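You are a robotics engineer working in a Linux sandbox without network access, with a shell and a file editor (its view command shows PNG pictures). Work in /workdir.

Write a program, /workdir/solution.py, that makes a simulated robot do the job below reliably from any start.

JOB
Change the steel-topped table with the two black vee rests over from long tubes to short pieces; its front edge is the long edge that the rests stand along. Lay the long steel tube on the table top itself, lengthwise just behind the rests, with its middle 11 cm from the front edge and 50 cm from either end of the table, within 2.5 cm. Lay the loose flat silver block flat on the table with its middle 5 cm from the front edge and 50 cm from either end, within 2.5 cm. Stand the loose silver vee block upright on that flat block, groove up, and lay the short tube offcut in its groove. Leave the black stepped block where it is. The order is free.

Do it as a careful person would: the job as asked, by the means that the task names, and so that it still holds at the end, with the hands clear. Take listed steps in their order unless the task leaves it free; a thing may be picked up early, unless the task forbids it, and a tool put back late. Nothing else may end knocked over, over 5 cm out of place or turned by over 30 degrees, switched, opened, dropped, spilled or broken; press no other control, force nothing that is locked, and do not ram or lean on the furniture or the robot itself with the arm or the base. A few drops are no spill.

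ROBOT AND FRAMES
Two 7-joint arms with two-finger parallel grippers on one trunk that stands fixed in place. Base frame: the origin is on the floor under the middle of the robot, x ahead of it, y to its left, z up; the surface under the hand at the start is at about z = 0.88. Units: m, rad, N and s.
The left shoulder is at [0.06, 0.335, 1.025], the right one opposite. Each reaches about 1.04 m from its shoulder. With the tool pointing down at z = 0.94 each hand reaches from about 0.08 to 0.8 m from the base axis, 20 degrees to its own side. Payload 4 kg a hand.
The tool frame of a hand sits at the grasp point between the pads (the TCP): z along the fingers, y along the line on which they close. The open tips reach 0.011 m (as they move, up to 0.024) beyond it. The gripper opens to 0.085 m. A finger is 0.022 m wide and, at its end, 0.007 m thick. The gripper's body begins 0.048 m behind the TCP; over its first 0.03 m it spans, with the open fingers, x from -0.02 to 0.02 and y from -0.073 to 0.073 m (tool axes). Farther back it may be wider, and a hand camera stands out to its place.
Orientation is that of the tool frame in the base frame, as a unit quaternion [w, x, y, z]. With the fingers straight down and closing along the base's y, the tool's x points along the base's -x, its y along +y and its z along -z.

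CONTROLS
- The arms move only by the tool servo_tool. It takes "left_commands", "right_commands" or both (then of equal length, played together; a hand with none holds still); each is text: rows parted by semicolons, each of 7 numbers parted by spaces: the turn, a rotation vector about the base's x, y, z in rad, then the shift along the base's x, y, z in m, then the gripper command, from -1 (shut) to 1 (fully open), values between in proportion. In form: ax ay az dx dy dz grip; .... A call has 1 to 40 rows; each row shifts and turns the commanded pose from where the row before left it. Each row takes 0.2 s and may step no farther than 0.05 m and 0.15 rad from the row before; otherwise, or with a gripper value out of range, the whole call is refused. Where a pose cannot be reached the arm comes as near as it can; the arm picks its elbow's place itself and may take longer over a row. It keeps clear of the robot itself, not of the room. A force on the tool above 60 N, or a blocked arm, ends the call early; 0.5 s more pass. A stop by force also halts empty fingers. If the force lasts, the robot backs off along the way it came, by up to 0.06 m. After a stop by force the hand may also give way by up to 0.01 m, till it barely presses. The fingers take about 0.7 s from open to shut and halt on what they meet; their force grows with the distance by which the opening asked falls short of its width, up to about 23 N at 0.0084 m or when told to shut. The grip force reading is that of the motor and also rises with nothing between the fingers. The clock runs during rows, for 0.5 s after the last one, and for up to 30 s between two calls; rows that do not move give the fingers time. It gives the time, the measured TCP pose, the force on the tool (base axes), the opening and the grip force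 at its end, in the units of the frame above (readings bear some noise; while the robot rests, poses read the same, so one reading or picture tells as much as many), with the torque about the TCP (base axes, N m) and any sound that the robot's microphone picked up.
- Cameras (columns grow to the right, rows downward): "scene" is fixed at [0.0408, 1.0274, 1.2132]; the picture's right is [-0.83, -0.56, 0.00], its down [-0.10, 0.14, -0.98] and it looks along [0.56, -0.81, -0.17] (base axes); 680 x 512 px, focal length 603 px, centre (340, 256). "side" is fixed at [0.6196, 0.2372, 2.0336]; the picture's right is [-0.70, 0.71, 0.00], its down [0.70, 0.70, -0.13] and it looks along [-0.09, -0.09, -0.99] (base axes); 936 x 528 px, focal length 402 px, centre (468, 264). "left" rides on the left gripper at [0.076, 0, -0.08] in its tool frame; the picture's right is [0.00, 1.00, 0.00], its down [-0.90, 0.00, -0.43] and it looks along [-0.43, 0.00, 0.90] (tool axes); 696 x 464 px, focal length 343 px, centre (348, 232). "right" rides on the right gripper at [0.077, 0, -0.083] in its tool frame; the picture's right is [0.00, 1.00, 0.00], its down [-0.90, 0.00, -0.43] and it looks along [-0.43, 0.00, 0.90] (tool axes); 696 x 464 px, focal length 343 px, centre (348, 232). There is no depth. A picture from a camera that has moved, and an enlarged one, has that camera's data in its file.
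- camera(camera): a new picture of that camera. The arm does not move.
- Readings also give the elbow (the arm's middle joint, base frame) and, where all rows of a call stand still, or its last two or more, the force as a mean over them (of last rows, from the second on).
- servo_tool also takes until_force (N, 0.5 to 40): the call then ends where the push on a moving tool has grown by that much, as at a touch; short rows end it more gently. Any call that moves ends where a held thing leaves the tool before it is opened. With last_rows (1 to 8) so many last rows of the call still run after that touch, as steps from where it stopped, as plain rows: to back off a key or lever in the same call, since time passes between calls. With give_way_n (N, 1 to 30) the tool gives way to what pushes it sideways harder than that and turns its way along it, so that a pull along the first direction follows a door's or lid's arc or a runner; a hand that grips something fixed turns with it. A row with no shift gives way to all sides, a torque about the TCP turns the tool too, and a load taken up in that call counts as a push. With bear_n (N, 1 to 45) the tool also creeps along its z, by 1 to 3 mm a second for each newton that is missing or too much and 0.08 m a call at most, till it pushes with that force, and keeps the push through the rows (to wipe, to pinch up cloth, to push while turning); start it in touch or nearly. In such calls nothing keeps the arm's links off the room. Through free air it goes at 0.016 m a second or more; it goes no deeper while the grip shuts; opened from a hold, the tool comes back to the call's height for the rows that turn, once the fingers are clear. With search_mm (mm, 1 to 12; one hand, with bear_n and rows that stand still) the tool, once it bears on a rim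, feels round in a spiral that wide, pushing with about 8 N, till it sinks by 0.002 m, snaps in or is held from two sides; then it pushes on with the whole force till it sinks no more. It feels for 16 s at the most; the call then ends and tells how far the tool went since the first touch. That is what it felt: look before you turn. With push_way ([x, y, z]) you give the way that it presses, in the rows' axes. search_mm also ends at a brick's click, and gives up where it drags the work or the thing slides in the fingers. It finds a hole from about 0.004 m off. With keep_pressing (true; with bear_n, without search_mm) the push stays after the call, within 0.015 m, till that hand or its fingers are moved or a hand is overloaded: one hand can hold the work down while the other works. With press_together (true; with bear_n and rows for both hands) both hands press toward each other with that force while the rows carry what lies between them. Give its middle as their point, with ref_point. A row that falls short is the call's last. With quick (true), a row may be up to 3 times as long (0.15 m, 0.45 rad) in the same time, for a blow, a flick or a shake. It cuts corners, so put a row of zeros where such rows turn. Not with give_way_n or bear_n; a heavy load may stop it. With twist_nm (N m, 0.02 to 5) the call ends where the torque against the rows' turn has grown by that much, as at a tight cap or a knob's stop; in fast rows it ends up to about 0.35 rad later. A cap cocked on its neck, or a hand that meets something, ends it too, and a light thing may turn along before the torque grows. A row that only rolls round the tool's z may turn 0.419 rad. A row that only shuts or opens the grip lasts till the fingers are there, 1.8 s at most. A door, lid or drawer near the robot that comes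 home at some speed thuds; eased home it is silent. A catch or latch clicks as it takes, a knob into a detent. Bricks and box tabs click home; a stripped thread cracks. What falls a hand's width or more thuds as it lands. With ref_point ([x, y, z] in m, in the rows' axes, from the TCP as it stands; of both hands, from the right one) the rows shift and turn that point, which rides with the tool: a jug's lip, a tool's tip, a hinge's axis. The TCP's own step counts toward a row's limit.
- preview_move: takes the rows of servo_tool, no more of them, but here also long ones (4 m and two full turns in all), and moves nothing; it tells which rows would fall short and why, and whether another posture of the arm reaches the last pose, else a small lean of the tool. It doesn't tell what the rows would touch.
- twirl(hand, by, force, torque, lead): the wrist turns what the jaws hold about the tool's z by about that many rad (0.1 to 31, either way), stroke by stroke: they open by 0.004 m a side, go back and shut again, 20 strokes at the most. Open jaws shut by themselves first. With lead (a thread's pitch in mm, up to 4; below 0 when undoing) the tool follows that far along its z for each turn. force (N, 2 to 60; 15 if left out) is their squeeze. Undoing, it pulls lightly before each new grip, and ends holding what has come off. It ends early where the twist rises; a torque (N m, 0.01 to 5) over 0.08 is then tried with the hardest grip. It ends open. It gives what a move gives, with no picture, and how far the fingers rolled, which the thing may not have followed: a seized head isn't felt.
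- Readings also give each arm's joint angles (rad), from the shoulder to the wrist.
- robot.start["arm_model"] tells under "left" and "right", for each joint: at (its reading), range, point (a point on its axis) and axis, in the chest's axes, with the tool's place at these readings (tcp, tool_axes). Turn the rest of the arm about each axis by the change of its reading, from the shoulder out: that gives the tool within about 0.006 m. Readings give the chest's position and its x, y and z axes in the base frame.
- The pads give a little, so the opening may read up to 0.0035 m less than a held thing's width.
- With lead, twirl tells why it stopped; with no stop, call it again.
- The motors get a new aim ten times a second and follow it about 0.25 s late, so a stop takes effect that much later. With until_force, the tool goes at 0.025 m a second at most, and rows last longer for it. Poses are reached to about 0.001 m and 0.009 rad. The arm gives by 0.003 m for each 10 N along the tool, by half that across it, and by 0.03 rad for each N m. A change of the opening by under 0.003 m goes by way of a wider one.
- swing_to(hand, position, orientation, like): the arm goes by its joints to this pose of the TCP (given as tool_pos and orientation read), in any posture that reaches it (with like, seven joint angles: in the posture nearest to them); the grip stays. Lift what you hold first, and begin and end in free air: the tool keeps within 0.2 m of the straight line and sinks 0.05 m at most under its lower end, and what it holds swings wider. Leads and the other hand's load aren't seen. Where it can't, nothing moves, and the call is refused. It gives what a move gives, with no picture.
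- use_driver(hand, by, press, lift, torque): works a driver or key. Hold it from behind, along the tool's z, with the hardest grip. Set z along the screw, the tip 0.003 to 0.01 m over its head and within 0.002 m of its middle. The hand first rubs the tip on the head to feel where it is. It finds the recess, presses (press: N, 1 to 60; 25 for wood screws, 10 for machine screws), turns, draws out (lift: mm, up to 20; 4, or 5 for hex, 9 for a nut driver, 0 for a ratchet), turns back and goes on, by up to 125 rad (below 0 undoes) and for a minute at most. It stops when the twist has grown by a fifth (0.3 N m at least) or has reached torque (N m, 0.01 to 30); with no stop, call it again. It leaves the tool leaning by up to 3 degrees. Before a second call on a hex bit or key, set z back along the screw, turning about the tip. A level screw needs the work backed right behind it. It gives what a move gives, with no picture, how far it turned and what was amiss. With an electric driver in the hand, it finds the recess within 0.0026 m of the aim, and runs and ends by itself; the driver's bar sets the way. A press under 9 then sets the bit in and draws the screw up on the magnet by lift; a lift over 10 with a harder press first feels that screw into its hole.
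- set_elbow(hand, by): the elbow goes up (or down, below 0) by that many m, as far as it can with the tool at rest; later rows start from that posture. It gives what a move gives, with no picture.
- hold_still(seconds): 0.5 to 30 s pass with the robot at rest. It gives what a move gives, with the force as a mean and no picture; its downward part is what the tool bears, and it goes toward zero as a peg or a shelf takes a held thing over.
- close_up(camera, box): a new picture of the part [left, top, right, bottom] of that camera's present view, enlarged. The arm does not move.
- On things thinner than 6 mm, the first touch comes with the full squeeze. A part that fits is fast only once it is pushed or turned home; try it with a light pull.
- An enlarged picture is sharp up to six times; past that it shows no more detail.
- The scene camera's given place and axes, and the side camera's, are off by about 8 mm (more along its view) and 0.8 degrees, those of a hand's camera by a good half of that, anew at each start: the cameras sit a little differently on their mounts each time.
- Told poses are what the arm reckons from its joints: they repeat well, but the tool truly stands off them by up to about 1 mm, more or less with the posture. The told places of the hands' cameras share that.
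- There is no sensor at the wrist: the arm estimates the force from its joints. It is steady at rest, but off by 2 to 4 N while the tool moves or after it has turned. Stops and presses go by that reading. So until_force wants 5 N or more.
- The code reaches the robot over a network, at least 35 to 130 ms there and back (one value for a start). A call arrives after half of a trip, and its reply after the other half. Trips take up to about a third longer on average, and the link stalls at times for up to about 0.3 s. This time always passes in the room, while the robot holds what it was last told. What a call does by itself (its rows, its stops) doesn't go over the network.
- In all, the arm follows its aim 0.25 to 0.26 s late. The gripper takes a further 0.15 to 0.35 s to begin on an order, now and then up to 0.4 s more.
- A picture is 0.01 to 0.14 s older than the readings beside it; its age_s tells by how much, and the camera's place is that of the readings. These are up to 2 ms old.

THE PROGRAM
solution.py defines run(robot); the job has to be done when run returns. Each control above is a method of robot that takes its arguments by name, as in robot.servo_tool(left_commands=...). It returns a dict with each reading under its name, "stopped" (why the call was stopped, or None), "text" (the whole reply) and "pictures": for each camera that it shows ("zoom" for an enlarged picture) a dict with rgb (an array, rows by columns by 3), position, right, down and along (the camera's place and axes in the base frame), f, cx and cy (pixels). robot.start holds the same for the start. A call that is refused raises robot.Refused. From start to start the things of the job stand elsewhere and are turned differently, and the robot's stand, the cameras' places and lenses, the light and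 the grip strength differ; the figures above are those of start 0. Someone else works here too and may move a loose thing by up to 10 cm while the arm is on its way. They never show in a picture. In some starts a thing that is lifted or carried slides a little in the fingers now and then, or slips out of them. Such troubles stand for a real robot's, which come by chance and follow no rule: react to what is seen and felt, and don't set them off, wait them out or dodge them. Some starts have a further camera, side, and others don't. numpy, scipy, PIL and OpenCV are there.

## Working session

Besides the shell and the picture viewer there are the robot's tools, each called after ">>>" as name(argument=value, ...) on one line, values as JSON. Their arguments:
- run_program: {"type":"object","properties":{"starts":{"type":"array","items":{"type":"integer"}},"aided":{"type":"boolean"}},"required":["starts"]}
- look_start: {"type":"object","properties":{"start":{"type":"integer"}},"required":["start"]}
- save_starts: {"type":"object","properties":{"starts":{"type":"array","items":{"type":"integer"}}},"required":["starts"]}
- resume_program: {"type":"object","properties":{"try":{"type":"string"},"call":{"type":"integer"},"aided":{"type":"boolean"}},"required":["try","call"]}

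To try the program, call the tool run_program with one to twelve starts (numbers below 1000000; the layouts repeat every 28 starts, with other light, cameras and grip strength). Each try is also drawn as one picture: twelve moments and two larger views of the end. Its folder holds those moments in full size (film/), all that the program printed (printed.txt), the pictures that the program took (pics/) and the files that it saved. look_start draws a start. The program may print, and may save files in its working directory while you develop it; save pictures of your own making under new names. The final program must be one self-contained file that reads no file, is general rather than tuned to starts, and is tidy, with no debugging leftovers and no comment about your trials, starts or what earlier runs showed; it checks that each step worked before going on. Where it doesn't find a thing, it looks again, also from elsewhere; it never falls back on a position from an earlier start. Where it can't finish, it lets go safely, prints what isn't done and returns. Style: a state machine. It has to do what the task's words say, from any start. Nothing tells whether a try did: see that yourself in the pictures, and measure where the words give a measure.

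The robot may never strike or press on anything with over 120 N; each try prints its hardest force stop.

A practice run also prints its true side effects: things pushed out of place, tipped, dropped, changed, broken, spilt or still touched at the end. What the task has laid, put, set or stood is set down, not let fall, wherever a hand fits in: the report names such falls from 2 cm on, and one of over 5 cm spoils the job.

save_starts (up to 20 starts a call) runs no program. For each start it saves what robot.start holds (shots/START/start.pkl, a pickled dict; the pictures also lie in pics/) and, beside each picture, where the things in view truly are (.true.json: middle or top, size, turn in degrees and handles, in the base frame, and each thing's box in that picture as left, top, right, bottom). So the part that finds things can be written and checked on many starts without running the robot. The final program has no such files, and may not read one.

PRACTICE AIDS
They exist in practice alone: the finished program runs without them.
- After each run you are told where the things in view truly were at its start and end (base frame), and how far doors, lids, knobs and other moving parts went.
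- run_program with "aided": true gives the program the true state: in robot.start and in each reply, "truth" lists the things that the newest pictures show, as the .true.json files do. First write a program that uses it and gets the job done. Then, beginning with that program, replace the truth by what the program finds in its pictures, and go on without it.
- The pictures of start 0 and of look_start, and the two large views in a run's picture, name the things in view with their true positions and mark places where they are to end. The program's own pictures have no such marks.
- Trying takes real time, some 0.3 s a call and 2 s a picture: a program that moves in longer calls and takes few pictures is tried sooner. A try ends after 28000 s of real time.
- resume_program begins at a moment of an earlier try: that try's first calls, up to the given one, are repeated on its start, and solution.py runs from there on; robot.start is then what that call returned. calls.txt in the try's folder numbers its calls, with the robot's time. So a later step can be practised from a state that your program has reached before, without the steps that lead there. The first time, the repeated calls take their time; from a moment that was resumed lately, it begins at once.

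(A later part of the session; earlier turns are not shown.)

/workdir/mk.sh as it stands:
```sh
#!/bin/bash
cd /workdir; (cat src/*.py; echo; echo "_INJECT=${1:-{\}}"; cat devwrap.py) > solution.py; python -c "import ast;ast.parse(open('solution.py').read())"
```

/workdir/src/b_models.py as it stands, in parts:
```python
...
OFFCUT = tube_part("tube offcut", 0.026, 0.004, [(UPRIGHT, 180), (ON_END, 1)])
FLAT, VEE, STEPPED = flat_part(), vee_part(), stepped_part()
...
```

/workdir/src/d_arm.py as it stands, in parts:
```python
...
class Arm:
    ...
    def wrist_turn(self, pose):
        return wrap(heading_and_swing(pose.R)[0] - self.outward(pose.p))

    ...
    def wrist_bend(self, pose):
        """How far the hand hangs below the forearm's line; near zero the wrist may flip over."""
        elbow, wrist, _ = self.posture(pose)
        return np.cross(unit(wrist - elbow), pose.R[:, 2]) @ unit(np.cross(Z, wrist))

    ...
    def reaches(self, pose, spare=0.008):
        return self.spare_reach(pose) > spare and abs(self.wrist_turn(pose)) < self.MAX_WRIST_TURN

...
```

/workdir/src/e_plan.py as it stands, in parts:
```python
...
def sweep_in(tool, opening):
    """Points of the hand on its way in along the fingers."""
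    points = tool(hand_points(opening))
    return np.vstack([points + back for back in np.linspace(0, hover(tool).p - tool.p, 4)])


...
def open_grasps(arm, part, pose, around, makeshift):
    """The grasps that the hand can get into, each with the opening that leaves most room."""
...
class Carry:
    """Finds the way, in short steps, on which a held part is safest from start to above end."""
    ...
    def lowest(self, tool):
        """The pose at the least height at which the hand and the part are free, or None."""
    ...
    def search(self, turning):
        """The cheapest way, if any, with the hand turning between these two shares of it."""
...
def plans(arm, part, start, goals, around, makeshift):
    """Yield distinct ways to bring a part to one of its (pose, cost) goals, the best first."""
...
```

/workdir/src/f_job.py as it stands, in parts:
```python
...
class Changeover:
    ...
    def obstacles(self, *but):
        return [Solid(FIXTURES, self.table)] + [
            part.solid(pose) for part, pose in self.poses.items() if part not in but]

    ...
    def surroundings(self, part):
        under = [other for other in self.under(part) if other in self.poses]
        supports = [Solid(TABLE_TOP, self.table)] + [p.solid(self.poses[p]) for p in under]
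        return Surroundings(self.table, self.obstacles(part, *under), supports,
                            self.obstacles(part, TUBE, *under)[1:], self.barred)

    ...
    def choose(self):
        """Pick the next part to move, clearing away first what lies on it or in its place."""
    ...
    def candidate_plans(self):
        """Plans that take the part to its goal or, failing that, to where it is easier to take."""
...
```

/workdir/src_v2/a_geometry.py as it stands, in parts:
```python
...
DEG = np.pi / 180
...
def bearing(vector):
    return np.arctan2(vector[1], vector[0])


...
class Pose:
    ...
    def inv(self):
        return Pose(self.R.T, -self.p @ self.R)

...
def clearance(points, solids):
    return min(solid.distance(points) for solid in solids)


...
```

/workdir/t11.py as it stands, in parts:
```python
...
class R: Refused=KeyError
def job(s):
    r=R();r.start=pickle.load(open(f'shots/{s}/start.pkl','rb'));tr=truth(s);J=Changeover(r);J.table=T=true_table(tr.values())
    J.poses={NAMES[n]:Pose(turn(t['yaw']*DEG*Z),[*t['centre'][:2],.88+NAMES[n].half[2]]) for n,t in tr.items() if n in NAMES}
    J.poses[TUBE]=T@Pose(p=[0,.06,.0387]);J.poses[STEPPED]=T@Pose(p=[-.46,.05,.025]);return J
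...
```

>>> run_program(starts=[60,50,43,57,61,49,68,42], aided=true)

```text
start 60: the program ran to its end; ended at 234 s after 136 calls; force stops 0; side effects: none; picture: runs/016_start60/film.png
truly, at the start (base frame, m): long tube middle [0.608, 0.17, 0.919], turned -135.0 degrees; transfer table top [0.615, 0.163, 0.88], turned -135.0 degrees; setup block middle [0.88, 0.444, 0.892], turned 98.0 degrees; vee block middle [0.386, -0.12, 0.902], turned -25.0 degrees; tube offcut middle [0.334, -0.051, 0.892], turned -135.0 degrees
truly, at the end (base frame, m): long tube middle [0.635, 0.144, 0.892], turned -135.0 degrees; transfer table top [0.615, 0.163, 0.88], turned -135.0 degrees; setup block middle [0.602, 0.177, 0.892], turned 45.0 degrees; vee block middle [0.602, 0.177, 0.927], turned -45.0 degrees; tube offcut middle [0.602, 0.177, 0.949], turned -45.0 degrees
The table is changed over.

start 50: the program ran to its end; ended at 271 s after 158 calls; force stops 0; side effects: none; picture: runs/016_start50/film.png
truly, at the start (base frame, m): long tube middle [0.608, 0.17, 0.919], turned -135.0 degrees; transfer table top [0.615, 0.163, 0.88], turned -135.0 degrees; setup block middle [0.864, 0.409, 0.892], turned -45.0 degrees; vee block middle [0.274, -0.114, 0.902], turned 35.0 degrees; tube offcut middle [0.361, -0.142, 0.892], turned 120.0 degrees
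truly, at the end (base frame, m): long tube middle [0.635, 0.144, 0.892], turned -135.0 degrees; transfer table top [0.615, 0.163, 0.88], turned -135.0 degrees; setup block middle [0.602, 0.176, 0.892], turned -134.0 degrees; vee block middle [0.603, 0.175, 0.927], turned 136.0 degrees; tube offcut middle [0.603, 0.175, 0.949], turned -44.0 degrees
The table is changed over.

start 43: the program ran to its end; ended at 293 s after 183 calls; force stops 0; side effects: none; picture: runs/016_start43/film.png
truly, at the start (base frame, m): long tube middle [0.608, 0.17, 0.919], turned -135.0 degrees; transfer table top [0.615, 0.163, 0.88], turned -135.0 degrees; setup block middle [0.875, 0.45, 0.892], turned -129.0 degrees; vee block middle [0.272, -0.117, 0.902], turned -38.0 degrees; tube offcut middle [0.379, -0.103, 0.892], turned 177.0 degrees
truly, at the end (base frame, m): long tube middle [0.635, 0.144, 0.892], turned -135.0 degrees; transfer table top [0.615, 0.163, 0.88], turned -135.0 degrees; setup block middle [0.601, 0.177, 0.892], turned -135.0 degrees; vee block middle [0.603, 0.175, 0.927], turned -45.0 degrees; tube offcut middle [0.604, 0.174, 0.949], turned -45.0 degrees
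The table is changed over.

start 57: the program ran to its end; ended at 275 s after 161 calls; force stops 0; side effects: none; picture: runs/016_start57/film.png
truly, at the start (base frame, m): long tube middle [0.608, 0.241, 0.919], turned -135.0 degrees; transfer table top [0.615, 0.233, 0.88], turned -135.0 degrees; setup block middle [0.87, 0.502, 0.892], turned -45.0 degrees; vee block middle [0.389, -0.051, 0.902], turned 12.0 degrees; tube offcut middle [0.295, -0.084, 0.892], turned -64.0 degrees
truly, at the end (base frame, m): long tube middle [0.635, 0.214, 0.892], turned -135.0 degrees; transfer table top [0.615, 0.233, 0.88], turned -135.0 degrees; setup block middle [0.602, 0.247, 0.892], turned -135.0 degrees; vee block middle [0.603, 0.248, 0.927], turned 135.0 degrees; tube offcut middle [0.602, 0.249, 0.949], turned -45.0 degrees
The table is changed over.

start 61: the program ran to its end; ended at 218 s after 133 calls; force stops 0; side effects: none; picture: runs/016_start61/film.png
truly, at the start (base frame, m): long tube middle [0.608, 0.17, 0.919], turned -135.0 degrees; transfer table top [0.615, 0.163, 0.88], turned -135.0 degrees; setup block middle [0.851, 0.453, 0.892], turned 63.0 degrees; vee block middle [0.291, -0.16, 0.902], turned -162.0 degrees; tube offcut middle [0.366, -0.1, 0.892], turned -150.0 degrees
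truly, at the end (base frame, m): long tube middle [0.634, 0.143, 0.892], turned -135.0 degrees; transfer table top [0.615, 0.163, 0.88], turned -135.0 degrees; setup block middle [0.602, 0.176, 0.892], turned 46.0 degrees; vee block middle [0.599, 0.179, 0.927], turned -135.0 degrees; tube offcut middle [0.599, 0.179, 0.949], turned -135.0 degrees
The table is changed over.

start 49: the program ran to its end; ended at 222 s after 131 calls; force stops 0; side effects: none; picture: runs/016_start49/film.png
truly, at the start (base frame, m): long tube middle [0.608, 0.17, 0.919], turned -135.0 degrees; transfer table top [0.615, 0.163, 0.88], turned -135.0 degrees; setup block middle [0.87, 0.432, 0.892], turned -45.0 degrees; vee block middle [0.38, -0.105, 0.902], turned 53.0 degrees; tube offcut middle [0.257, -0.141, 0.892], turned 85.0 degrees
truly, at the end (base frame, m): long tube middle [0.634, 0.143, 0.893], turned -135.0 degrees; transfer table top [0.615, 0.163, 0.88], turned -135.0 degrees; setup block middle [0.601, 0.177, 0.892], turned -135.0 degrees; vee block middle [0.602, 0.178, 0.927], turned 135.0 degrees; tube offcut middle [0.602, 0.178, 0.949], turned 135.0 degrees
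The table is changed over.

start 68: the program ran to its end; ended at 216 s after 132 calls; force stops 0; side effects: none; picture: runs/016_start68/film.png
truly, at the start (base frame, m): long tube middle [0.608, 0.17, 0.919], turned -135.0 degrees; transfer table top [0.615, 0.163, 0.88], turned -135.0 degrees; setup block middle [0.882, 0.436, 0.892], turned 131.0 degrees; vee block middle [0.303, -0.151, 0.902], turned 36.0 degrees; tube offcut middle [0.334, -0.051, 0.892], turned -135.0 degrees
truly, at the end (base frame, m): long tube middle [0.635, 0.144, 0.892], turned -135.0 degrees; transfer table top [0.615, 0.163, 0.88], turned -135.0 degrees; setup block middle [0.602, 0.176, 0.892], turned 46.0 degrees; vee block middle [0.603, 0.176, 0.927], turned 46.0 degrees; tube offcut middle [0.603, 0.176, 0.949], turned -134.0 degrees
The table is changed over.

start 42: the program ran to its end; ended at 232 s after 132 calls; force stops 0; side effects: none; picture: runs/016_start42/film.png
truly, at the start (base frame, m): long tube middle [0.608, 0.17, 0.919], turned -135.0 degrees; transfer table top [0.615, 0.163, 0.88], turned -135.0 degrees; setup block middle [0.85, 0.453, 0.892], turned 30.0 degrees; vee block middle [0.306, -0.146, 0.902], turned 31.0 degrees; tube offcut middle [0.375, -0.078, 0.892], turned 134.0 degrees
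truly, at the end (base frame, m): long tube middle [0.634, 0.142, 0.892], turned -135.0 degrees; transfer table top [0.615, 0.163, 0.88], turned -135.0 degrees; setup block middle [0.595, 0.183, 0.892], turned -45.0 degrees; vee block middle [0.596, 0.183, 0.927], turned 45.0 degrees; tube offcut middle [0.596, 0.183, 0.949], turned -135.0 degrees
The table is changed over.
```

```bash
cd /workdir && python anom.py 016
```

```text
016_start42 [1, 1, 1, 1] slide vee [-2.  5.] 1deg(tilt 1 true 0)
016_start43 [1, 2, 1, 1] CHEC:tube q0.54; CHEC:tube err[ 0. -3.  1.] q0.54; SEARCH:tube; slide flat [-10.  17.] 0deg(tilt 0 true 0); ! slid ; AIM:vee err[-0. -3. -4.] q0.93; slide vee [-7. 10.] 4deg(tilt 1 true 5)
016_start49 [1, 1, 1, 1] left long tube 6; slide flat [-3.  7.] 2deg(tilt 2 true 1); slide vee [-3. 15.] -1deg(tilt 1 true 2)
016_start50 [1, 1, 1, 2] slide flat [ 1. -1.] -5deg(tilt 3 true 0); slide vee [-3.  3.] 2deg(tilt 1 true 3)
016_start57 [1, 1, 2, 1] AIM:flat err[-1. -1.  5.] q0.89; left flat block 5; DROP vee block; SEARCH:vee; slide vee [-2.  8.] 2deg(tilt 3 true 2)
016_start60 [1, 1, 1, 1] ! flipped 
016_start61 [1, 1, 1, 1] slide vee [-1.  4.] 8deg(tilt 8 true 0); AIM:vee err[-0.  3. -2.] q0.78
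016_start68 [1, 1, 1, 1] 
```

```bash
cd /workdir && ls runs/016_start60 runs/016_start60/pics | head -30; du -sh runs; df -h . | tail -1; export OMP_NUM_THREADS=1; for s in 42 43 49 50 57 60 61 68; do echo == $s; grep -m5 "^sighting" runs/016_start$s/log.txt | cut -c1-140; done
```

```text
runs/016_start60:
calls.txt
film
film.png
log.txt
pics
pics.pkl
printed.txt
solution.py

runs/016_start60/pics:
000_left.json
000_left.png
000_right.json
000_right.png
000_scene.json
000_scene.png
000_side.json
000_side.png
006_left.json
006_left.png
009_left.json
009_left.png
013_left.json
013_left.png
016_left.json
016_left.png
020_left.json
020_left.png
023_left.json
3.7G	runs
/dev/vda        252G  5.4G   76G   7% /
== 42
sighting long tube [ 0.2 60.1 38. ] yaw -0.0 tilt 0 0.82 3.9 TRUE [-0.1 60.1 38.7] 0.0 0
sighting flat block [-370.6   30.9   12.5] yaw 164.4 tilt 0 0.77 3.0 TRUE [-371.4   31.6   11.7] 165.0 0
sighting vee block [437.3  70.   22.5] yaw 166.2 tilt 0 0.72 3.3 TRUE [436.9  69.4  21.7] 166.0 0
sighting stepped block [-458.9   49.7   25. ] yaw 0.3 tilt 0 0.7 2.6 TRUE [-459.7   50.8   24.7] 90.0 0
sighting tube offcut [340.2  70.   12.5] yaw 88.1 tilt 0 0.74 3.8 TRUE [340.   70.2  11.7] -91.0 0
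== 43
sighting long tube [ 0.5 60.  38.4] yaw -0.0 tilt 0 0.82 3.8 TRUE [-0.1 59.9 39.2] 0.0 0
sighting flat block [-386.5   51.2   12.5] yaw 5.7 tilt 0 0.79 3.0 TRUE [-386.9   51.1   12.2] 6.0 0
sighting vee block [440.   24.9  22.5] yaw 96.6 tilt 0 0.75 3.7 TRUE [440.4  24.9  22.2] 97.0 0
sighting stepped block [-458.8   49.9   25. ] yaw 0.2 tilt 0 0.7 2.9
sighting tube offcut [354.8  91.1  12.5] yaw 131.9 tilt 0 0.71 5.0 TRUE [354.9  90.7  12.2] -48.0 0
== 49
sighting long tube [ 0.5 60.  38.3] yaw -0.0 tilt 0 0.83 3.5 TRUE [ 0.  59.8 38.9] 0.0 0
sighting flat block [-369.3   59.9   12.5] yaw 89.9 tilt 0 0.74 3.0 TRUE [-370.5   60.1   11.9] 90.0 0
sighting vee block [355.1  93.   22.5] yaw 8.2 tilt 0 0.74 4.5 TRUE [355.7  92.7  21.9] -172.0 0
sighting stepped block [-458.6   49.8   25. ] yaw 0.4 tilt 0 0.71 2.5
sighting tube offcut [468.   31.1  12.5] yaw 39.2 tilt 0 0.78 3.0 TRUE [468.1  31.1  11.9] -140.0 0
== 50
sighting long tube [ 0.1 60.2 38.3] yaw -0.1 tilt 0 0.8 3.9 TRUE [-0.2 59.7 38.9] 0.0 0
sighting flat block [-349.2   72.1   12.5] yaw 89.4 tilt 0 0.72 3.0 TRUE [-350.2   72.1   11.9] 90.0 0
sighting vee block [437.1  23.9  22.5] yaw 170.2 tilt 0 0.73 3.6 TRUE [436.8  23.8  21.9] 170.0 0
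sighting stepped block [-458.6   50.    25. ] yaw 0.1 tilt 0 0.68 2.6 TRUE [-459.8   50.4   24.9] 90.0 0
sighting tube offcut [394.8 106.1  12.5] yaw 75.6 tilt 0 0.77 3.3 TRUE [395.1 105.2  11.9] -105.0 0
== 57
sighting long tube [ 0.2 60.  38.8] yaw 0.0 tilt 0 0.8 3.7 TRUE [ 1.  60.4 38.9] 0.0 0
sighting flat block [-369.6   60.1   12.5] yaw 90.0 tilt 0 0.79 3.0 TRUE [-368.9   62.1   11.9] 90.0 0
sighting vee block [361.2 111.1  22.5] yaw 146.8 tilt 0 0.76 3.6 TRUE [362.4 111.1  21.9] 147.0 0
sighting stepped block [-458.9   50.1   25. ] yaw 0.1 tilt 0 0.72 2.7 TRUE [-458.7   51.7   24.9] 90.0 0
sighting tube offcut [451.2  68.2  12.5] yaw 71.1 tilt 0 0.78 3.3 TRUE [452.1  67.8  11.9] 71.0 0
== 60
sighting long tube [ 0.4 60.  38.8] yaw -0.0 tilt 0 0.87 3.7 TRUE [ 0.4 60.4 39.1] 0.0 0
sighting flat block [-385.6   58.9   12.5] yaw 52.7 tilt 0 0.8 3.0 TRUE [-385.7   59.9   12.1] -127.0 0
sighting vee block [361.8 108.1  22.5] yaw 109.9 tilt 0 0.78 4.2 TRUE [362.5 107.7  22.1] 110.0 0
sighting stepped block [-458.6   49.9   25. ] yaw 0.3 tilt 0 0.7 2.9
sighting tube offcut [350.   22.   12.5] yaw 0.2 tilt 0 0.73 4.0 TRUE [350.3  22.2  12.1] 0.0 0
== 61
sighting long tube [ 0.2 60.  38.2] yaw -0.0 tilt 0 0.83 3.9 TRUE [ 0.4 60.  39.8] 0.0 0
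sighting flat block [-371.8   30.9   12.5] yaw 18.4 tilt 0 0.83 3.1 TRUE [-371.6   31.8   12.8] -162.0 0
sighting vee block [457.1  69.   22.5] yaw 153.1 tilt 0 0.75 2.9 TRUE [457.9  69.1  22.8] -27.0 0
sighting stepped block [-458.6   49.9   25. ] yaw 0.3 tilt 0 0.71 2.7 TRUE [-459.3   50.2   25.8] 90.0 0
sighting tube offcut [361.9  79.8  12.5] yaw 165.7 tilt 0 0.75 4.0 TRUE [362.4  79.7  12.8] -15.0 0
== 68
sighting long tube [ 0.4 59.9 38.6] yaw -0.0 tilt 0 0.85 3.8 TRUE [-0.2 59.8 38.6] 0.0 0
sighting flat block [-381.5   65.9   12.5] yaw 86.0 tilt 0 0.84 3.0 TRUE [-382.    65.6   11.6] -94.0 0
sighting vee block [443.1  71.   22.5] yaw 171.1 tilt 0 0.77 3.1 TRUE [442.5  70.9  21.6] 171.0 0
sighting stepped block [-458.6   49.8   25. ] yaw 0.3 tilt 0 0.72 2.9 TRUE [-459.8   50.1   24.6] 90.0 0
sighting tube offcut [349.9  21.9  12.5] yaw -0.2 tilt 0 0.78 4.6 TRUE [349.8  22.2  11.6] 0.0 0
```

```bash
cd /workdir && awk '/APPROACH vee/{s=1} s' runs/016_start60/log.txt | head -50 | cut -c1-190
```

```text
STATE APPROACH vee block
plan vee block [-0.7 50.8 47.5] yaw 90.2 tilt 0 pick [364.4 100.7  28.9] yaw 110.5 tilt 60 0.05 0.072 pull 0.0 
  #84 servo 136.8 [450.5  94.2 222.8] F [0.9, 3.5, -0.8] w 0.0725 0.2 [ 1.   0.7 -0.2  0.7  0.1  1.7 -0.2] 
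  #85 servo 141.3 [397.1  13.6  82.6] F [1.2, 2.8, 0.1] w 0.0725 0.0 [ 1.8  0.4  0.2  2.3  1.7  0.8 -2.7] 
  pic 20
sighting vee block [362.  107.   22.5] yaw 110.5 tilt 0 0.85 1.0 TRUE [362.5 107.7  22.1] 110.0 0
STATE GRIP vee block
  #87 servo 142.7 [397.5  12.8  82.4] F [0.3, 2.6, -0.5] w 0.0725 0.1 [ 1.8  0.4  0.2  2.3  1.7  0.8 -2.7] 
  #88 servo 149.3 [365.9  98.9  29.5] F [0.8, -0.5, 0.9] w 0.0725 0.2 [ 1.5  0.6  0.2  2.2  2.1  0.8 -2.9] 
  #89 servo 151.1 [365.7  98.8  29.5] F [0.1, -0.8, 0.6] w 0.0499 22.8 [ 1.5  0.6  0.2  2.2  2.1  0.8 -2.9] 
STATE LIFT vee block
  #90 servo 152.7 [365.6  98.5  53.6] F [-0.3, 0.0, -7.3] w 0.0499 22.7 [ 1.6  0.6  0.3  2.2  2.   0.7 -2.8] 
lifted -0.0002
  pic 21
in hand vee block [362.1 107.3  45.3] yaw 110.4 tilt 1 0.95 [-0.0008 -0.0002  0.0024  0.      0.015  -0.    ] TRUE [362.5 107.7  46.1] 110.0 0
STATE CARRY vee block
  #92 servo 160.2 [-0.4 43.2 76.6] F [-0.1, -0.7, -5.9] w 0.0499 22.6 [-0.9  1.  -1.3  2.1  2.5  0.2 -1.4] 
STATE AIM vee block
  pic 22
in hand vee block [-0.7 53.4 67.3] yaw 90.2 tilt 2 0.95 [-0.0004 -0.0001  0.0012 -0.      0.0221  0.    ] TRUE [ 0.4 53.4 69.1] 90.0 0
below flat block [-0.7 50.8 12.5] yaw 0.2 tilt 0 0.0 0 TRUE [-0.3 51.3 12.1] -180.0 0
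share 1 lift 0.0
  #94 servo 161.6 [ 0.1 40.7 76.5] F [1.1, -1.3, -7.0] w 0.0499 22.6 [-0.9  1.  -1.3  2.1  2.5  0.2 -1.4] 
STATE SET_DOWN vee block
  #95 servo 164.0 [-0.4 41.2 55.8] F [-1.4, 1.1, -6.1] w 0.0499 23.0 [-0.9  1.  -1.3  2.1  2.6  0.3 -1.5] 
  #96 servo 165.4 [-0.6 41.1 55.4] F [0.0, -0.6, -6.8] w 0.0499 22.5 [-0.9  1.  -1.3  2.1  2.5  0.2 -1.5] stopped in row 5 (left hand): the force on the tool changed by as much as was asked;
left -0.0017
STATE RELEASE vee block
  #97 servo 166.6 [-0.7 41.4 55.6] F [0.8, -1.9, -1.5] w 0.0568 0.1 [-0.9  1.  -1.3  2.1  2.5  0.2 -1.5] 
  #98 servo 169.0 [ -0.2 -49.9 112.2] F [-0.2, -0.2, -1.2] w 0.0568 0.0 [-1.2  0.8 -1.4  2.2  2.5 -0.  -1.5] 
STATE CHECK vee block
  pic 23
sighting vee block [-1.1 50.7 47.5] yaw 90.2 tilt 0 0.83 1.0 TRUE [-0.3 51.3 47.1] 90.0 0
! flipped
  #101 servo 173.5 [ 43.7 -70.8 260.7] F [0.4, 0.0, -3.5] w 0.0849 0.1 [-2.9  0.2 -3.   2.   3.  -0.6 -3. ] 
  #102 swing 184.7 [ 44.  -71.4 260.2] F [0.4, -0.6, -2.7] w 0.0849 0.0 [-0.7 -0.3 -0.6  2.  -0.5  0.6  0.5] 
STATE CHOOSE vee block
STATE REVIEW tube offcut
  #104 servo 188.4 [338.3 -51.8 201.5] F [0.2, -0.2, -2.1] w 0.0849 0.1 [-1.1 -0.3 -1.8  1.7 -0.3  1.3  0.4] 
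  pic 24
  #107 servo 191.0 [261.   36.3 212.9] F [1.5, 1.4, -3.5] w 0.0849 0.1 [-1.8 -0.6 -2.   1.2 -0.5  1.7  0.7] 
  pic 25
sighting tube offcut [349.7  21.5  12.5] yaw 0.1 tilt 0 0.73 2.0 TRUE [350.3  22.2  12.1] 0.0 0
STATE APPROACH tube offcut
  #109 set_e 194.3 [261.   36.1 213. ] F [0.6, 0.7, -3.8] w 0.0849 0.1 [-2.4 -0.4 -3.1  1.2 -0.   1.5  0.3] 
plan tube offcut [-1.1 50.7 68.7] yaw 90.2 tilt 0 pick [349.7  21.5  25.4] yaw 90.1 tilt 0 0.052 0.074 pull 0.0 
  #112 servo 198.6 [261.1  36.1 212.9] F [0.4, 1.0, -4.0] w 0.0741 0.1 [-2.4 -0.4 -3.1  1.2 -0.   1.5  0.3] 
  #113 servo 201.0 [349.3  21.4  95.4] F [-0.3, -1.0, -4.0] w 0.0741 0.2 [-1.9 -0.5 -2.6  1.5 -0.3  1.2  0.1] 
  pic 26
sighting tube offcut [350.1  22.   12.5] yaw 0.5 tilt 0 0.72 1.0 TRUE [350.3  22.2  12.1] 0.0 0
```

```bash
cd /workdir && cat dev.py && export OMP_NUM_THREADS=1 && cat > t26.py <<'E'
from t11 import *
s=int(sys.argv[1]);part={'vee':VEE,'flat':FLAT,'off':OFFCUT}[sys.argv[2]]
J=job(s);arm=J.arm;T=J.table
for _ in range(7):
    J.choose()
    if J.part is part: break
    p=next(J.candidate_plans());J.poses[p.part]=p.goal
for p in itertools.islice(J.candidate_plans(),12):
    g=p.grasp;a=p.start@g.hold;b=p.goal@g.hold
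    print(f'{"PARK"*J.parking} w{g.width*1e3:.0f}/{g.opening*1e3:.0f} l{np.arcsin(a.R[2,0])/DEG:.0f} yaw{bearing((T.inv()@a).R[:,0])/DEG:.0f} c{g.cost:.1f} bend {arm.wrist_bend(a):.2f} {arm.wrist_bend(b):.2f} turn {arm.wrist_turn(a)/DEG:.0f} {arm.wrist_turn(b)/DEG:.0f} room {clearance(sweep_in(a,g.opening),J.obstacles(part))*1e3:.1f}')
E
python t26.py 4 vee
```

```text
import glob,pickle,json,time,sys
exec(compile(''.join(open(f).read() for f in sorted(glob.glob('/workdir/src/*.py'))),'solution_all','exec'))
def truth(s):
    return {t['name']:t for f in glob.glob(f'/workdir/shots/{s}/pics/*.true.json') for t in json.load(open(f))['things']}
def toolpose(r,h):
    w,x,y,z=r[h+'_orientation']; return Pose(Rotation.from_quat([x,y,z,w]).as_matrix(),r[h+'_tool_pos'])
np.set_printoptions(suppress=True,linewidth=200)
def true_table(tr):
    y=[t for t in tr if t['name']=='long tube'][0]['centre'][1]
    return Pose(turn(-135*DEG*Z),[.608,.1704 if y<.2 else .2405,.88])@Pose(p=[0,-.06,0])
def load(run):
    L=pickle.load(open(run+'/log.pkl','rb'))
    return [View(p,toolpose(r,'left'),r['left_grip_width']) for p,r in L],[r for p,r in L]
NAMES={'long tube':TUBE,'setup block':FLAT,'vee block':VEE,'tube offcut':OFFCUT,'step block':STEPPED}
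def overlay(view,items,s=2,col=[(0,255,0),(0,0,255),(255,0,0),(0,255,255),(255,0,255),(255,255,0)]):
    im=cv2.resize(view.rgb[...,::-1],None,fx=s,fy=s,interpolation=cv2.INTER_CUBIC)
    for (o,pose),c in zip(items,itertools.cycle(col)):
        rel=view.pose.inv()@pose;p,_=o.facing(rel.inv().p)
        for q in (view.pixels(rel(p))+.5)*s: cv2.circle(im,tuple(np.clip(q,-9e3,9e3).astype(int)),1,c,-1)
    return im
def pics(run):
    L=[]
    with open(f'/workdir/runs/{run}/pics.pkl','rb') as f:
        while True:
            try: L.append(pickle.load(f))
            except EOFError: return L
import os,re
def setup(run,n=8,keep=999):
    L=pics(run)[:keep];V=[View(p,toolpose(r,'left'),r['left_grip_width']) for p,r in L];f=f'/workdir/cache/{run}.pkl'
    if not os.path.exists(f):
        shift,q=find_camera_shift(V[:4])
        for v in V[:n]: v.correct(Pose(p=shift))
        T,M,q=refine_table(V[:n],true_table(L[0][1]['truth']),shift);pickle.dump((T.R,T.p,M.R,M.p),open(f,'wb'))
    a=pickle.load(open(f,'rb'));T,M=Pose(*a[:2]),Pose(*a[2:])
    for v in V: v.correct(M)
    known={};TR=[]
    for p,r in L:
        known={**known,**{NAMES[t['name']]:Pose(turn(t['yaw']*DEG*Z),t['centre']) for t in r['truth'] if t['name'] in NAMES}};known[STEPPED]=T@Pose(p=[-.459,.05,.025]);TR.append(known)
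    return V,T,TR
 w50/72 l60 yaw110 c3.1 bend -0.36 -0.30 turn 29 -29 room 3.8
PARK w50/72 l60 yaw110 c3.1 bend -0.36 0.35 turn 29 64 room 3.8
PARK w50/72 l60 yaw110 c3.1 bend -0.36 0.21 turn 29 -50 room 3.8
PARK w50/72 l60 yaw110 c3.1 bend -0.36 0.78 turn 29 130 room 3.8
PARK w55/77 l0 yaw-160 c4.1 bend 0.93 0.88 turn 117 90 room 4.6
PARK w55/63 l-15 yaw-160 c4.3 bend 0.83 0.86 turn 119 91 room 1.9
PARK w55/77 l0 yaw-160 c4.1 bend 0.93 0.88 turn 117 -86 room 4.6
PARK w55/63 l-15 yaw-160 c4.3 bend 0.83 0.87 turn 119 -88 room 1.9
PARK w55/77 l0 yaw-160 c4.1 bend 0.93 0.90 turn 117 -115 room 4.6
PARK w55/63 l-15 yaw-160 c4.3 bend 0.83 0.80 turn 119 -116 room 1.9
PARK w50/64 l45 yaw110 c3.3 bend -0.02 0.49 turn 30 66 room 4.7
PARK w50/58 l30 yaw110 c4.9 bend 0.39 0.65 turn 30 66 room 2.2
```

View /workdir/runs/016_start60/film.png

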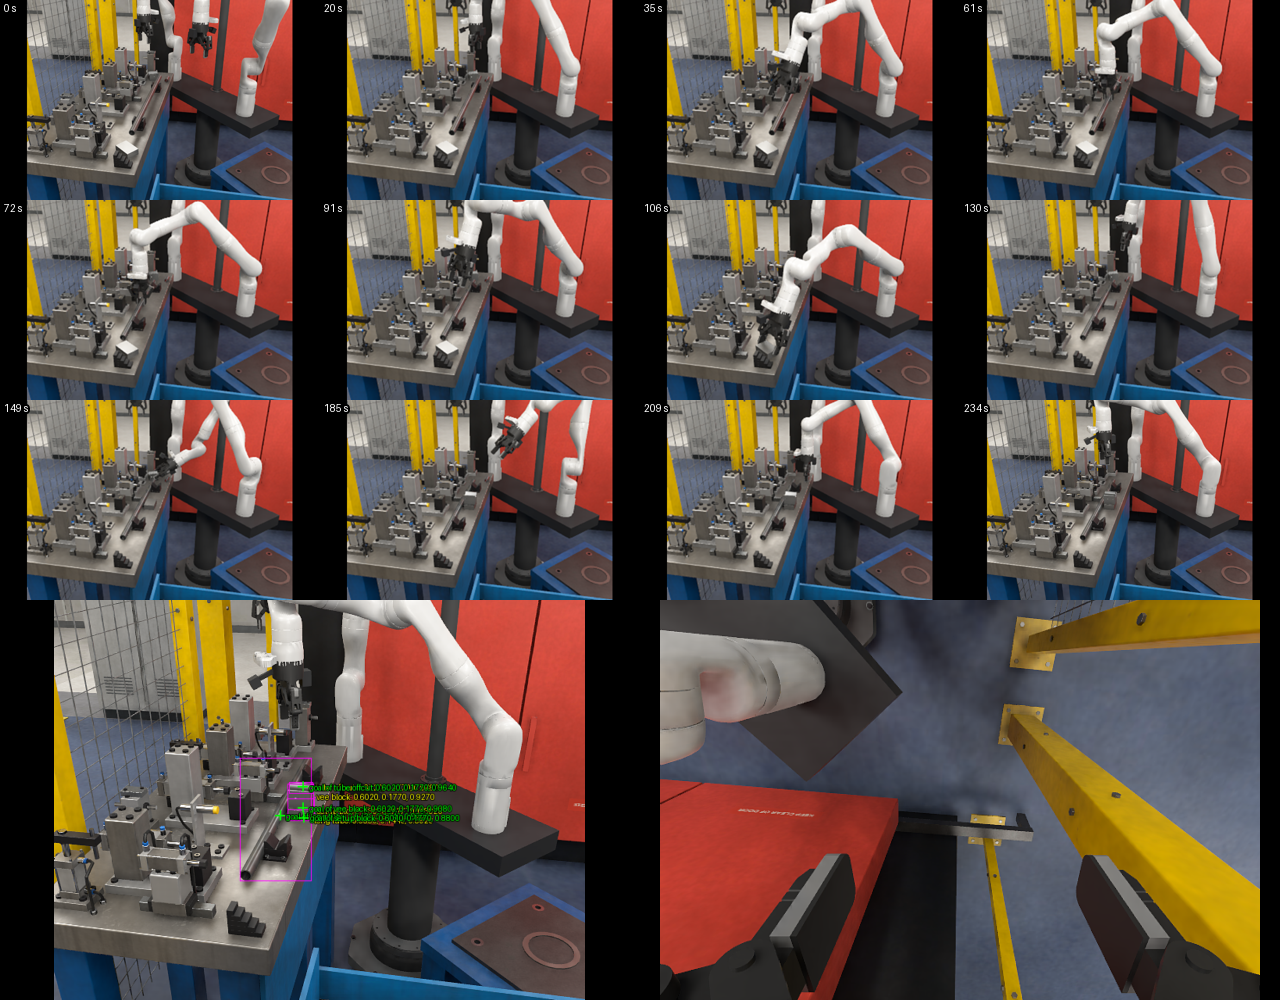

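```bash
cd /workdir && export OMP_NUM_THREADS=1 && cat > t27.py <<'E'
from t11 import *
import dev
s=int(sys.argv[1]);part={'vee':VEE,'flat':FLAT,'off':OFFCUT}[sys.argv[2]]
J=job(s);arm=J.arm;T=J.table
for _ in range(7):
    J.choose()
    if J.part is part: break
    p=next(J.candidate_plans());J.poses[p.part]=p.goal
bw=Carry.best_way
def f(c):
    w=bw(c);d=lambda a:f'l{np.arcsin(a.R[2,0])/DEG:.0f} yaw{bearing((T.inv()@a).R[:,0])/DEG:.0f}'
    print(d(c.start),'->',d(c.end),bool(w),'start',bool(c.lowest(c.start)),'end',bool(c.lowest(c.end)),[len(c.search(t)) for t in ((0.05, 0.95), (0.4, 1), (0.15, 0.6))]);return w
Carry.best_way=f
list(plans(arm,part,J.poses[part],J.goals,J.surroundings(part),False))
E
python t27.py 4 vee
```

```text
l60 yaw110 -> l60 yaw90 True start True end True [1, 1, 1]
```

```bash
cd /workdir && export OMP_NUM_THREADS=1 && cat >> t27.py <<'E'
around=J.surroundings(part);st=J.poses[part]
for g in open_grasps(arm,part,st,around,False):
    a=st@g.hold;o=f'w{g.width*1e3:.0f}/{g.opening*1e3:.0f} l{np.arcsin(a.R[2,0])/DEG:.0f} yaw{bearing((T.inv()@a).R[:,0])/DEG:.0f} c{g.cost:.1f} '
    for goal,c in J.goals:
        b=goal@g.hold;o+=f'| {bearing((T.inv()@b).R[:,0])/DEG:.0f} r{int(arm.reaches(b))} {clearance(sweep_in(b,g.loose),around.obstacles[:1])*1e3:.1f} {clearance(sweep_in(b,g.loose),around.obstacles[1:])*1e3:.1f} {clearance(sweep_in(b,g.loose),around.supports)*1e3:.1f}'
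    print(o)
E
python t27.py 4 vee | sort -u | head -40
```

```text
l60 yaw110 -> l60 yaw90 True start True end True [1, 1, 1]
w50/72 l60 yaw110 c3.1 | 180 r1 -7.8 13.4 10.3| -90 r0 -74.7 24.9 9.7| -0 r0 35.3 13.4 10.3| 90 r1 40.0 37.1 9.7
w50/72 l60 yaw110 c3.2 | 180 r1 -7.8 14.4 11.5| -90 r0 -73.4 26.1 10.9| -0 r0 35.4 14.4 11.5| 90 r1 40.0 37.7 10.9
```

```bash
cd /workdir && ./mk.sh "{35:[('APPROACH','long','_mv(TUBE,-.06,0,0)')],39:[('long tube',0.5),('flat block',0.3)],88:[('APPROACH','vee','_mv(FLAT,-.08,0,0)')],44:[('flat block',0.45)],45:[('flat block',0.55),('vee block',0.55)],46:[('vee block',0.45),('tube offcut',0.5)],47:[('long tube',0.25),('tube offcut',0.3)],48:[('flat block',0.38),('vee block',0.9)]}"
```

```text
(no output)
```

>>> run_program(starts=[35,39,88,44,45,46,47,48], aided=true)

```text
start 35: the program ran to its end; ended at 299 s after 187 calls; force stops 0; side effects: none; picture: runs/017_start35/film.png
truly, at the start (base frame, m): long tube middle [0.608, 0.24, 0.919], turned -135.0 degrees; transfer table top [0.615, 0.233, 0.88], turned -135.0 degrees; setup block middle [0.87, 0.502, 0.892], turned -45.0 degrees; vee block middle [0.331, -0.027, 0.902], turned -165.0 degrees; tube offcut middle [0.361, 0.064, 0.892], turned -137.0 degrees
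truly, at the end (base frame, m): long tube middle [0.635, 0.214, 0.892], turned -135.0 degrees; transfer table top [0.615, 0.233, 0.88], turned -135.0 degrees; setup block middle [0.602, 0.247, 0.892], turned -135.0 degrees; vee block middle [0.603, 0.247, 0.927], turned -45.0 degrees; tube offcut middle [0.603, 0.247, 0.949], turned -45.0 degrees
The table is changed over.

start 39: the program ran to its end; ended at 398 s after 249 calls; force stops 0; side effects: none; picture: runs/017_start39/film.png
truly, at the start (base frame, m): long tube middle [0.608, 0.17, 0.919], turned -135.0 degrees; transfer table top [0.615, 0.163, 0.88], turned -135.0 degrees; setup block middle [0.88, 0.419, 0.892], turned 93.0 degrees; vee block middle [0.268, -0.151, 0.902], turned -146.0 degrees; tube offcut middle [0.409, -0.127, 0.892], turned 43.0 degrees
truly, at the end (base frame, m): long tube middle [0.635, 0.143, 0.892], turned -135.0 degrees; transfer table top [0.615, 0.163, 0.88], turned -135.0 degrees; setup block middle [0.594, 0.186, 0.892], turned 45.0 degrees; vee block middle [0.594, 0.187, 0.927], turned -45.0 degrees; tube offcut middle [0.594, 0.187, 0.949], turned 135.0 degrees
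The table is changed over.

start 88: the program ran to its end; ended at 315 s after 183 calls; force stops 0; side effects: none; picture: runs/017_start88/film.png
truly, at the start (base frame, m): long tube middle [0.608, 0.17, 0.919], turned -135.0 degrees; transfer table top [0.615, 0.163, 0.88], turned -135.0 degrees; setup block middle [0.88, 0.444, 0.892], turned 98.0 degrees; vee block middle [0.386, -0.12, 0.902], turned -25.0 degrees; tube offcut middle [0.334, -0.051, 0.892], turned -135.0 degrees
truly, at the end (base frame, m): long tube middle [0.635, 0.143, 0.892], turned -135.0 degrees; transfer table top [0.615, 0.163, 0.88], turned -135.0 degrees; setup block middle [0.602, 0.177, 0.892], turned 45.0 degrees; vee block middle [0.602, 0.178, 0.927], turned -45.0 degrees; tube offcut middle [0.601, 0.178, 0.949], turned -45.0 degrees
The table is changed over.

start 44: the program ran to its end; ended at 261 s after 160 calls; force stops 0; side effects: setup block tipped; picture: runs/017_start44/film.png
truly, at the start (base frame, m): long tube middle [0.608, 0.17, 0.919], turned -135.0 degrees; transfer table top [0.615, 0.163, 0.88], turned -135.0 degrees; setup block middle [0.901, 0.428, 0.892], turned -86.0 degrees; vee block middle [0.281, -0.124, 0.902], turned -102.0 degrees; tube offcut middle [0.334, -0.051, 0.892], turned -135.0 degrees
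truly, at the end (base frame, m): long tube middle [0.634, 0.143, 0.892], turned -135.0 degrees; transfer table top [0.615, 0.163, 0.88], turned -135.0 degrees; setup block middle [0.595, 0.184, 0.892], turned 45.0 degrees; vee block middle [0.596, 0.183, 0.927], turned -45.0 degrees; tube offcut middle [0.595, 0.184, 0.949], turned -45.0 degrees
The table is changed over.

start 45: the program ran to its end; ended at 394 s after 260 calls; force stops 0; side effects: setup block tipped; picture: runs/017_start45/film.png
truly, at the start (base frame, m): long tube middle [0.608, 0.241, 0.919], turned -135.0 degrees; transfer table top [0.615, 0.233, 0.88], turned -135.0 degrees; setup block middle [0.87, 0.502, 0.892], turned -45.0 degrees; vee block middle [0.263, -0.054, 0.902], turned 65.0 degrees; tube offcut middle [0.369, -0.024, 0.892], turned 143.0 degrees
truly, at the end (base frame, m): long tube middle [0.635, 0.214, 0.892], turned -135.0 degrees; transfer table top [0.615, 0.233, 0.88], turned -135.0 degrees; setup block middle [0.597, 0.252, 0.905], turned -135.0 degrees; vee block middle [0.263, -0.054, 0.902], turned 65.0 degrees; tube offcut middle [0.369, -0.024, 0.892], turned 143.0 degrees
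Stopped in APPROACH: the hand finds no way to bring the flat block to its place
Not in place: flat block, vee block, tube offcut

start 46: the program ran to its end; ended at 321 s after 221 calls; force stops 0; side effects: none; picture: runs/017_start46/film.png
truly, at the start (base frame, m): long tube middle [0.608, 0.24, 0.919], turned -135.0 degrees; transfer table top [0.615, 0.233, 0.88], turned -135.0 degrees; setup block middle [0.863, 0.522, 0.892], turned 139.0 degrees; vee block middle [0.274, -0.059, 0.902], turned -47.0 degrees; tube offcut middle [0.334, 0.02, 0.892], turned -135.0 degrees
truly, at the end (base frame, m): long tube middle [0.635, 0.215, 0.892], turned -135.0 degrees; transfer table top [0.615, 0.233, 0.88], turned -135.0 degrees; setup block middle [0.602, 0.247, 0.892], turned 45.0 degrees; vee block middle [0.283, -0.064, 0.902], turned 92.0 degrees; tube offcut middle [0.334, 0.02, 0.892], turned -135.0 degrees
Stopped in REVIEW: the hand cannot get to where it would see
Not in place: vee block, tube offcut

start 47: the program ran to its end; ended at 315 s after 199 calls; force stops 0; side effects: none; picture: runs/017_start47/film.png
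truly, at the start (base frame, m): long tube middle [0.608, 0.241, 0.919], turned -135.0 degrees; transfer table top [0.615, 0.233, 0.88], turned -135.0 degrees; setup block middle [0.848, 0.517, 0.892], turned 110.0 degrees; vee block middle [0.39, -0.053, 0.902], turned 42.0 degrees; tube offcut middle [0.334, 0.02, 0.892], turned -135.0 degrees
truly, at the end (base frame, m): long tube middle [0.635, 0.215, 0.892], turned -135.0 degrees; transfer table top [0.615, 0.233, 0.88], turned -135.0 degrees; setup block middle [0.601, 0.247, 0.892], turned 45.0 degrees; vee block middle [0.599, 0.246, 0.927], turned -45.0 degrees; tube offcut middle [0.599, 0.246, 0.949], turned 135.0 degrees
The table is changed over.

start 48: the program ran to its end; ended at 320 s after 190 calls; force stops 0; side effects: none; picture: runs/017_start48/film.png
truly, at the start (base frame, m): long tube middle [0.608, 0.241, 0.919], turned -135.0 degrees; transfer table top [0.615, 0.233, 0.88], turned -135.0 degrees; setup block middle [0.87, 0.531, 0.892], turned -13.0 degrees; vee block middle [0.296, -0.061, 0.902], turned 100.0 degrees; tube offcut middle [0.362, -0.015, 0.892], turned 158.0 degrees
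truly, at the end (base frame, m): long tube middle [0.635, 0.214, 0.892], turned -135.0 degrees; transfer table top [0.615, 0.233, 0.88], turned -135.0 degrees; setup block middle [0.596, 0.254, 0.892], turned -45.0 degrees; vee block middle [0.596, 0.253, 0.927], turned 135.0 degrees; tube offcut middle [0.597, 0.253, 0.949], turned 135.0 degrees
The table is changed over.
```

```bash
cd /workdir && python anom.py 017 | cut -c1-700; tail -42 runs/017_start46/log.txt | cut -c1-200
```

```text
017_start35 [2, 1, 1, 1] SURV:offcut q0.57; ! fake _mv(TUBE,-.06,0,0) ; APPR:tube err[-61.   0.  -3.] q0.88; SEARCH:tube
017_start39 [2, 2, 1, 2] ! injected drop ; SEARCH:tube; CHEC:tube q0.55; CHEC:tube err[85. 22. 42.] q0.55; SEARCH:tube; ! injected drop ; SEARCH:flat; REVI:offcut err[-1.  6.  1.] q0.69; APPR:offcut err[-0.  9.  1.] q0.76; LIFT:offcut err[  1.  14. -18.] q0.8; slide offcut [-3. 20.] -0deg(tilt 0 true 1); ! slid ; AIM:offcut err[  1.  14. -18.] q0.79; CHEC:offcut err[ 0. -5. -0.] q0.72
017_start44 [1, 2, 1, 1] ! injected drop ; SEARCH:flat
017_start45 [1, 8] ! injected drop ; SEARCH:flat; SEARCH:flat; ! stopped Traceback (most recent call last): 
017_start46 [1, 1, 4] slide vee [-10.  22.] -3deg(tilt 3 true 0); ! slid ; slide vee [-3.  3.] 0deg(tilt 0 true 0); ! injected drop ; SEARCH:vee; AIM:vee err[0. 1. 6.] q0.8; slide vee [1. 6.] 3deg(tilt 90 true 89); left vee block 7; LIFT:vee err[ -1.   2. -16.] q0.67; slide vee [-5. 15.] 4deg(tilt 86 true 90); AIM:vee q0.56; AIM:vee err[-13.  13.  -3.] q0.56; left vee block 58; preview ++; no way ; preview ++; no way ; preview ++; no way ; preview ++; no way ; preview ++; no way ; preview ++; no way ; preview ++; no way ; preview ++; no way ; ! stopped Traceback (most recent call last): ; preview ++; no way ; preview ++;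 no way ; preview ++; no way ; preview ++; no way 
017_start47 [2, 1, 1, 2] ! injected drop ; SEARCH:tube; slide flat [-3.  5.] 3deg(tilt 3 true 2); LIFT:vee err[ 0. -3. -3.] q0.88; ! injected drop ; SEARCH:offcut
017_start48 [1, 2, 2, 1] ! injected drop ; SEARCH:flat; LIFT:vee err[-0. -1. -5.] q0.85; slide vee [-1.  4.] 1deg(tilt 1 true 0); ! injected drop ; SEARCH:vee; INSP:flat q0.52; INSP:vee q0.57
017_start88 [1, 1, 2, 1] ! fake _mv(FLAT,-.08,0,0) ; ! no support ; slide vee [-3.  3.] 6deg(tilt 10 true 7); SEARCH:flat; ! flipped 
  preview left hand would fall short: row 1, 2, 3, 4, 5, 6, 7 (row 1: the arm would meet the robot's body; short by 0.011 m and 0.0 rad; another posture of the arm reaches the last pose)
no way to [502.1 -80.6 196.8] yaw 74.3 tilt 20
  preview left hand would fall short: row 1, 2, 3, 4, 5, 6, 7 (row 1: the arm would meet the robot's body; short by 0.011 m and 0.0 rad; another posture of the arm reaches the last pose)
  preview left hand would fall short: row 1, 2, 3, 4, 5, 6, 7 (row 1: the arm would meet the robot's body; short by 0.007 m and 0.0 rad; another posture of the arm reaches the last pose)
  preview left hand would fall short: row 1, 2, 3, 4, 5, 6, 7 (row 1: the arm would meet the robot's body; short by 0.015 m and 0.0 rad; another posture of the arm reaches the last pose)
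no way to [285.   16.3 175.7] yaw 44.3 tilt 30
  preview left hand would fall short: row 1, 2, 3, 4, 5, 6, 7 (row 1: the arm would meet the robot's body; short by 0.011 m and 0.0 rad; another posture of the arm reaches the last pose)
  preview left hand would fall short: row 1, 2, 3, 4, 5, 6, 7 (row 1: the arm would meet the robot's body; short by 0.007 m and 0.0 rad; another posture of the arm reaches the last pose)
  preview left hand would fall short: row 1, 2, 3, 4, 5, 6, 7, 8 (row 1: the arm would meet the robot's body; short by 0.021 m and 0.0 rad; another posture of the arm reaches the last pose)
no way to [ 439.8 -119.6  150. ] yaw 104.3 tilt 40
  preview left hand would fall short: row 1, 2, 3, 4, 5, 6 (row 1: the arm would meet the robot's body; short by 0.007 m and 0.0 rad; another posture of the arm reaches the last pose)
  preview left hand would fall short: row 1, 2, 3, 4, 5, 6, 7 (row 1: the arm would meet the robot's body; short by 0.015 m and 0.0 rad; another posture of the arm reaches the last pose)
  preview left hand would fall short: row 1, 2, 3, 4, 5, 6, 7 (row 1: the arm would meet the robot's body; short by 0.011 m and 0.0 rad; another posture of the arm reaches the last pose)
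no way to [444.2  45.8 222.5] yaw 74.3 tilt 0
! stopped Traceback (most recent call last):
  File "solution.py", line 1365, in run
    state = getattr(self, state.name.lower())()
  File "solution.py", line 1701, in review
    views = self.views_of(middle, 2)
  File "solution.py", line 1482, in views_of
    raise Stuck("the hand cannot get to where it would see")
<run_path>.Stuck: the hand cannot get to where it would see

STATE WITHDRAW vee block
  #209 servo 319.6 [448.4  33.6  81.6] F [-1.0, 2.6, 1.8] w 0.0616 0.1 [ 1.3  0.7 -0.6  2.   1.3  1.5  0.5] 
  preview left hand would fall short: row 1, 2, 3, 4, 5, 6, 7 (row 1: the arm would meet the robot's body; short by 0.011 m and 0.0 rad; another posture of the arm reaches the last pose)
  preview left hand would fall short: row 1, 2, 3, 4, 5, 6 (row 1: the arm would meet the robot's body; short by 0.007 m and 0.0 rad; another posture of the arm reaches the last pose)
  preview left hand would fall short: row 1, 2, 3, 4, 5, 6, 7 (row 1: the arm would meet the robot's body; short by 0.015 m and 0.0 rad; another posture of the arm reaches the last pose)
no way to [ 43.4  -0.1 220. ] yaw 125.8 tilt 10
  preview left hand would fall short: row 1, 2, 3, 4, 5, 6, 7 (row 1: the arm would meet the robot's body; short by 0.011 m and 0.0 rad; another posture of the arm reaches the last pose)
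  preview left hand would fall short: row 1, 2, 3, 4, 5, 6 (row 1: the arm would meet the robot's body; short by 0.007 m and 0.0 rad; another posture of the arm reaches the last pose)
  preview left hand would fall short: row 1, 2, 3, 4, 5, 6, 7 (row 1: the arm would meet the robot's body; short by 0.015 m and 0.0 rad; another posture of the arm reaches the last pose)
no way to [-73.    7.3 230. ] yaw 125.8 tilt 0
  preview left hand would fall short: row 1, 2, 3, 4, 5, 6, 7 (row 1: the arm would meet the robot's body; short by 0.011 m and 0.0 rad; another posture of the arm reaches the last pose)
  preview left hand would fall short: row 1, 2, 3, 4, 5, 6, 7 (row 1: the arm would meet the robot's body; short by 0.015 m and 0.0 rad; another posture of the arm reaches the last pose)
  preview left hand would fall short: row 1, 2, 3, 4, 5, 6, 7 (row 1: the arm would meet the robot's body; short by 0.011 m and 0.0 rad; another posture of the arm reaches the last pose)
no way to [ 73.  112.7 230. ] yaw 125.8 tilt 0
  preview left hand would fall short: row 1, 2, 3, 4, 5, 6, 7 (row 1: the arm would meet the robot's body; short by 0.011 m and 0.0 rad; another posture of the arm reaches the last pose)
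  preview left hand would fall short: row 1, 2, 3, 4, 5, 6, 7 (row 1: the arm would meet the robot's body; short by 0.015 m and 0.0 rad; another posture of the arm reaches the last pose)
  preview left hand would fall short: row 1, 2, 3, 4, 5, 6, 7 (row 1: the arm would meet the robot's body; short by 0.007 m and 0.0 rad; another posture of the arm reaches the last pose)
no way to [ 42.4 -75.5 183.2] yaw 125.8 tilt 30
real 676.9352052211761 cpu 65.696986934
```

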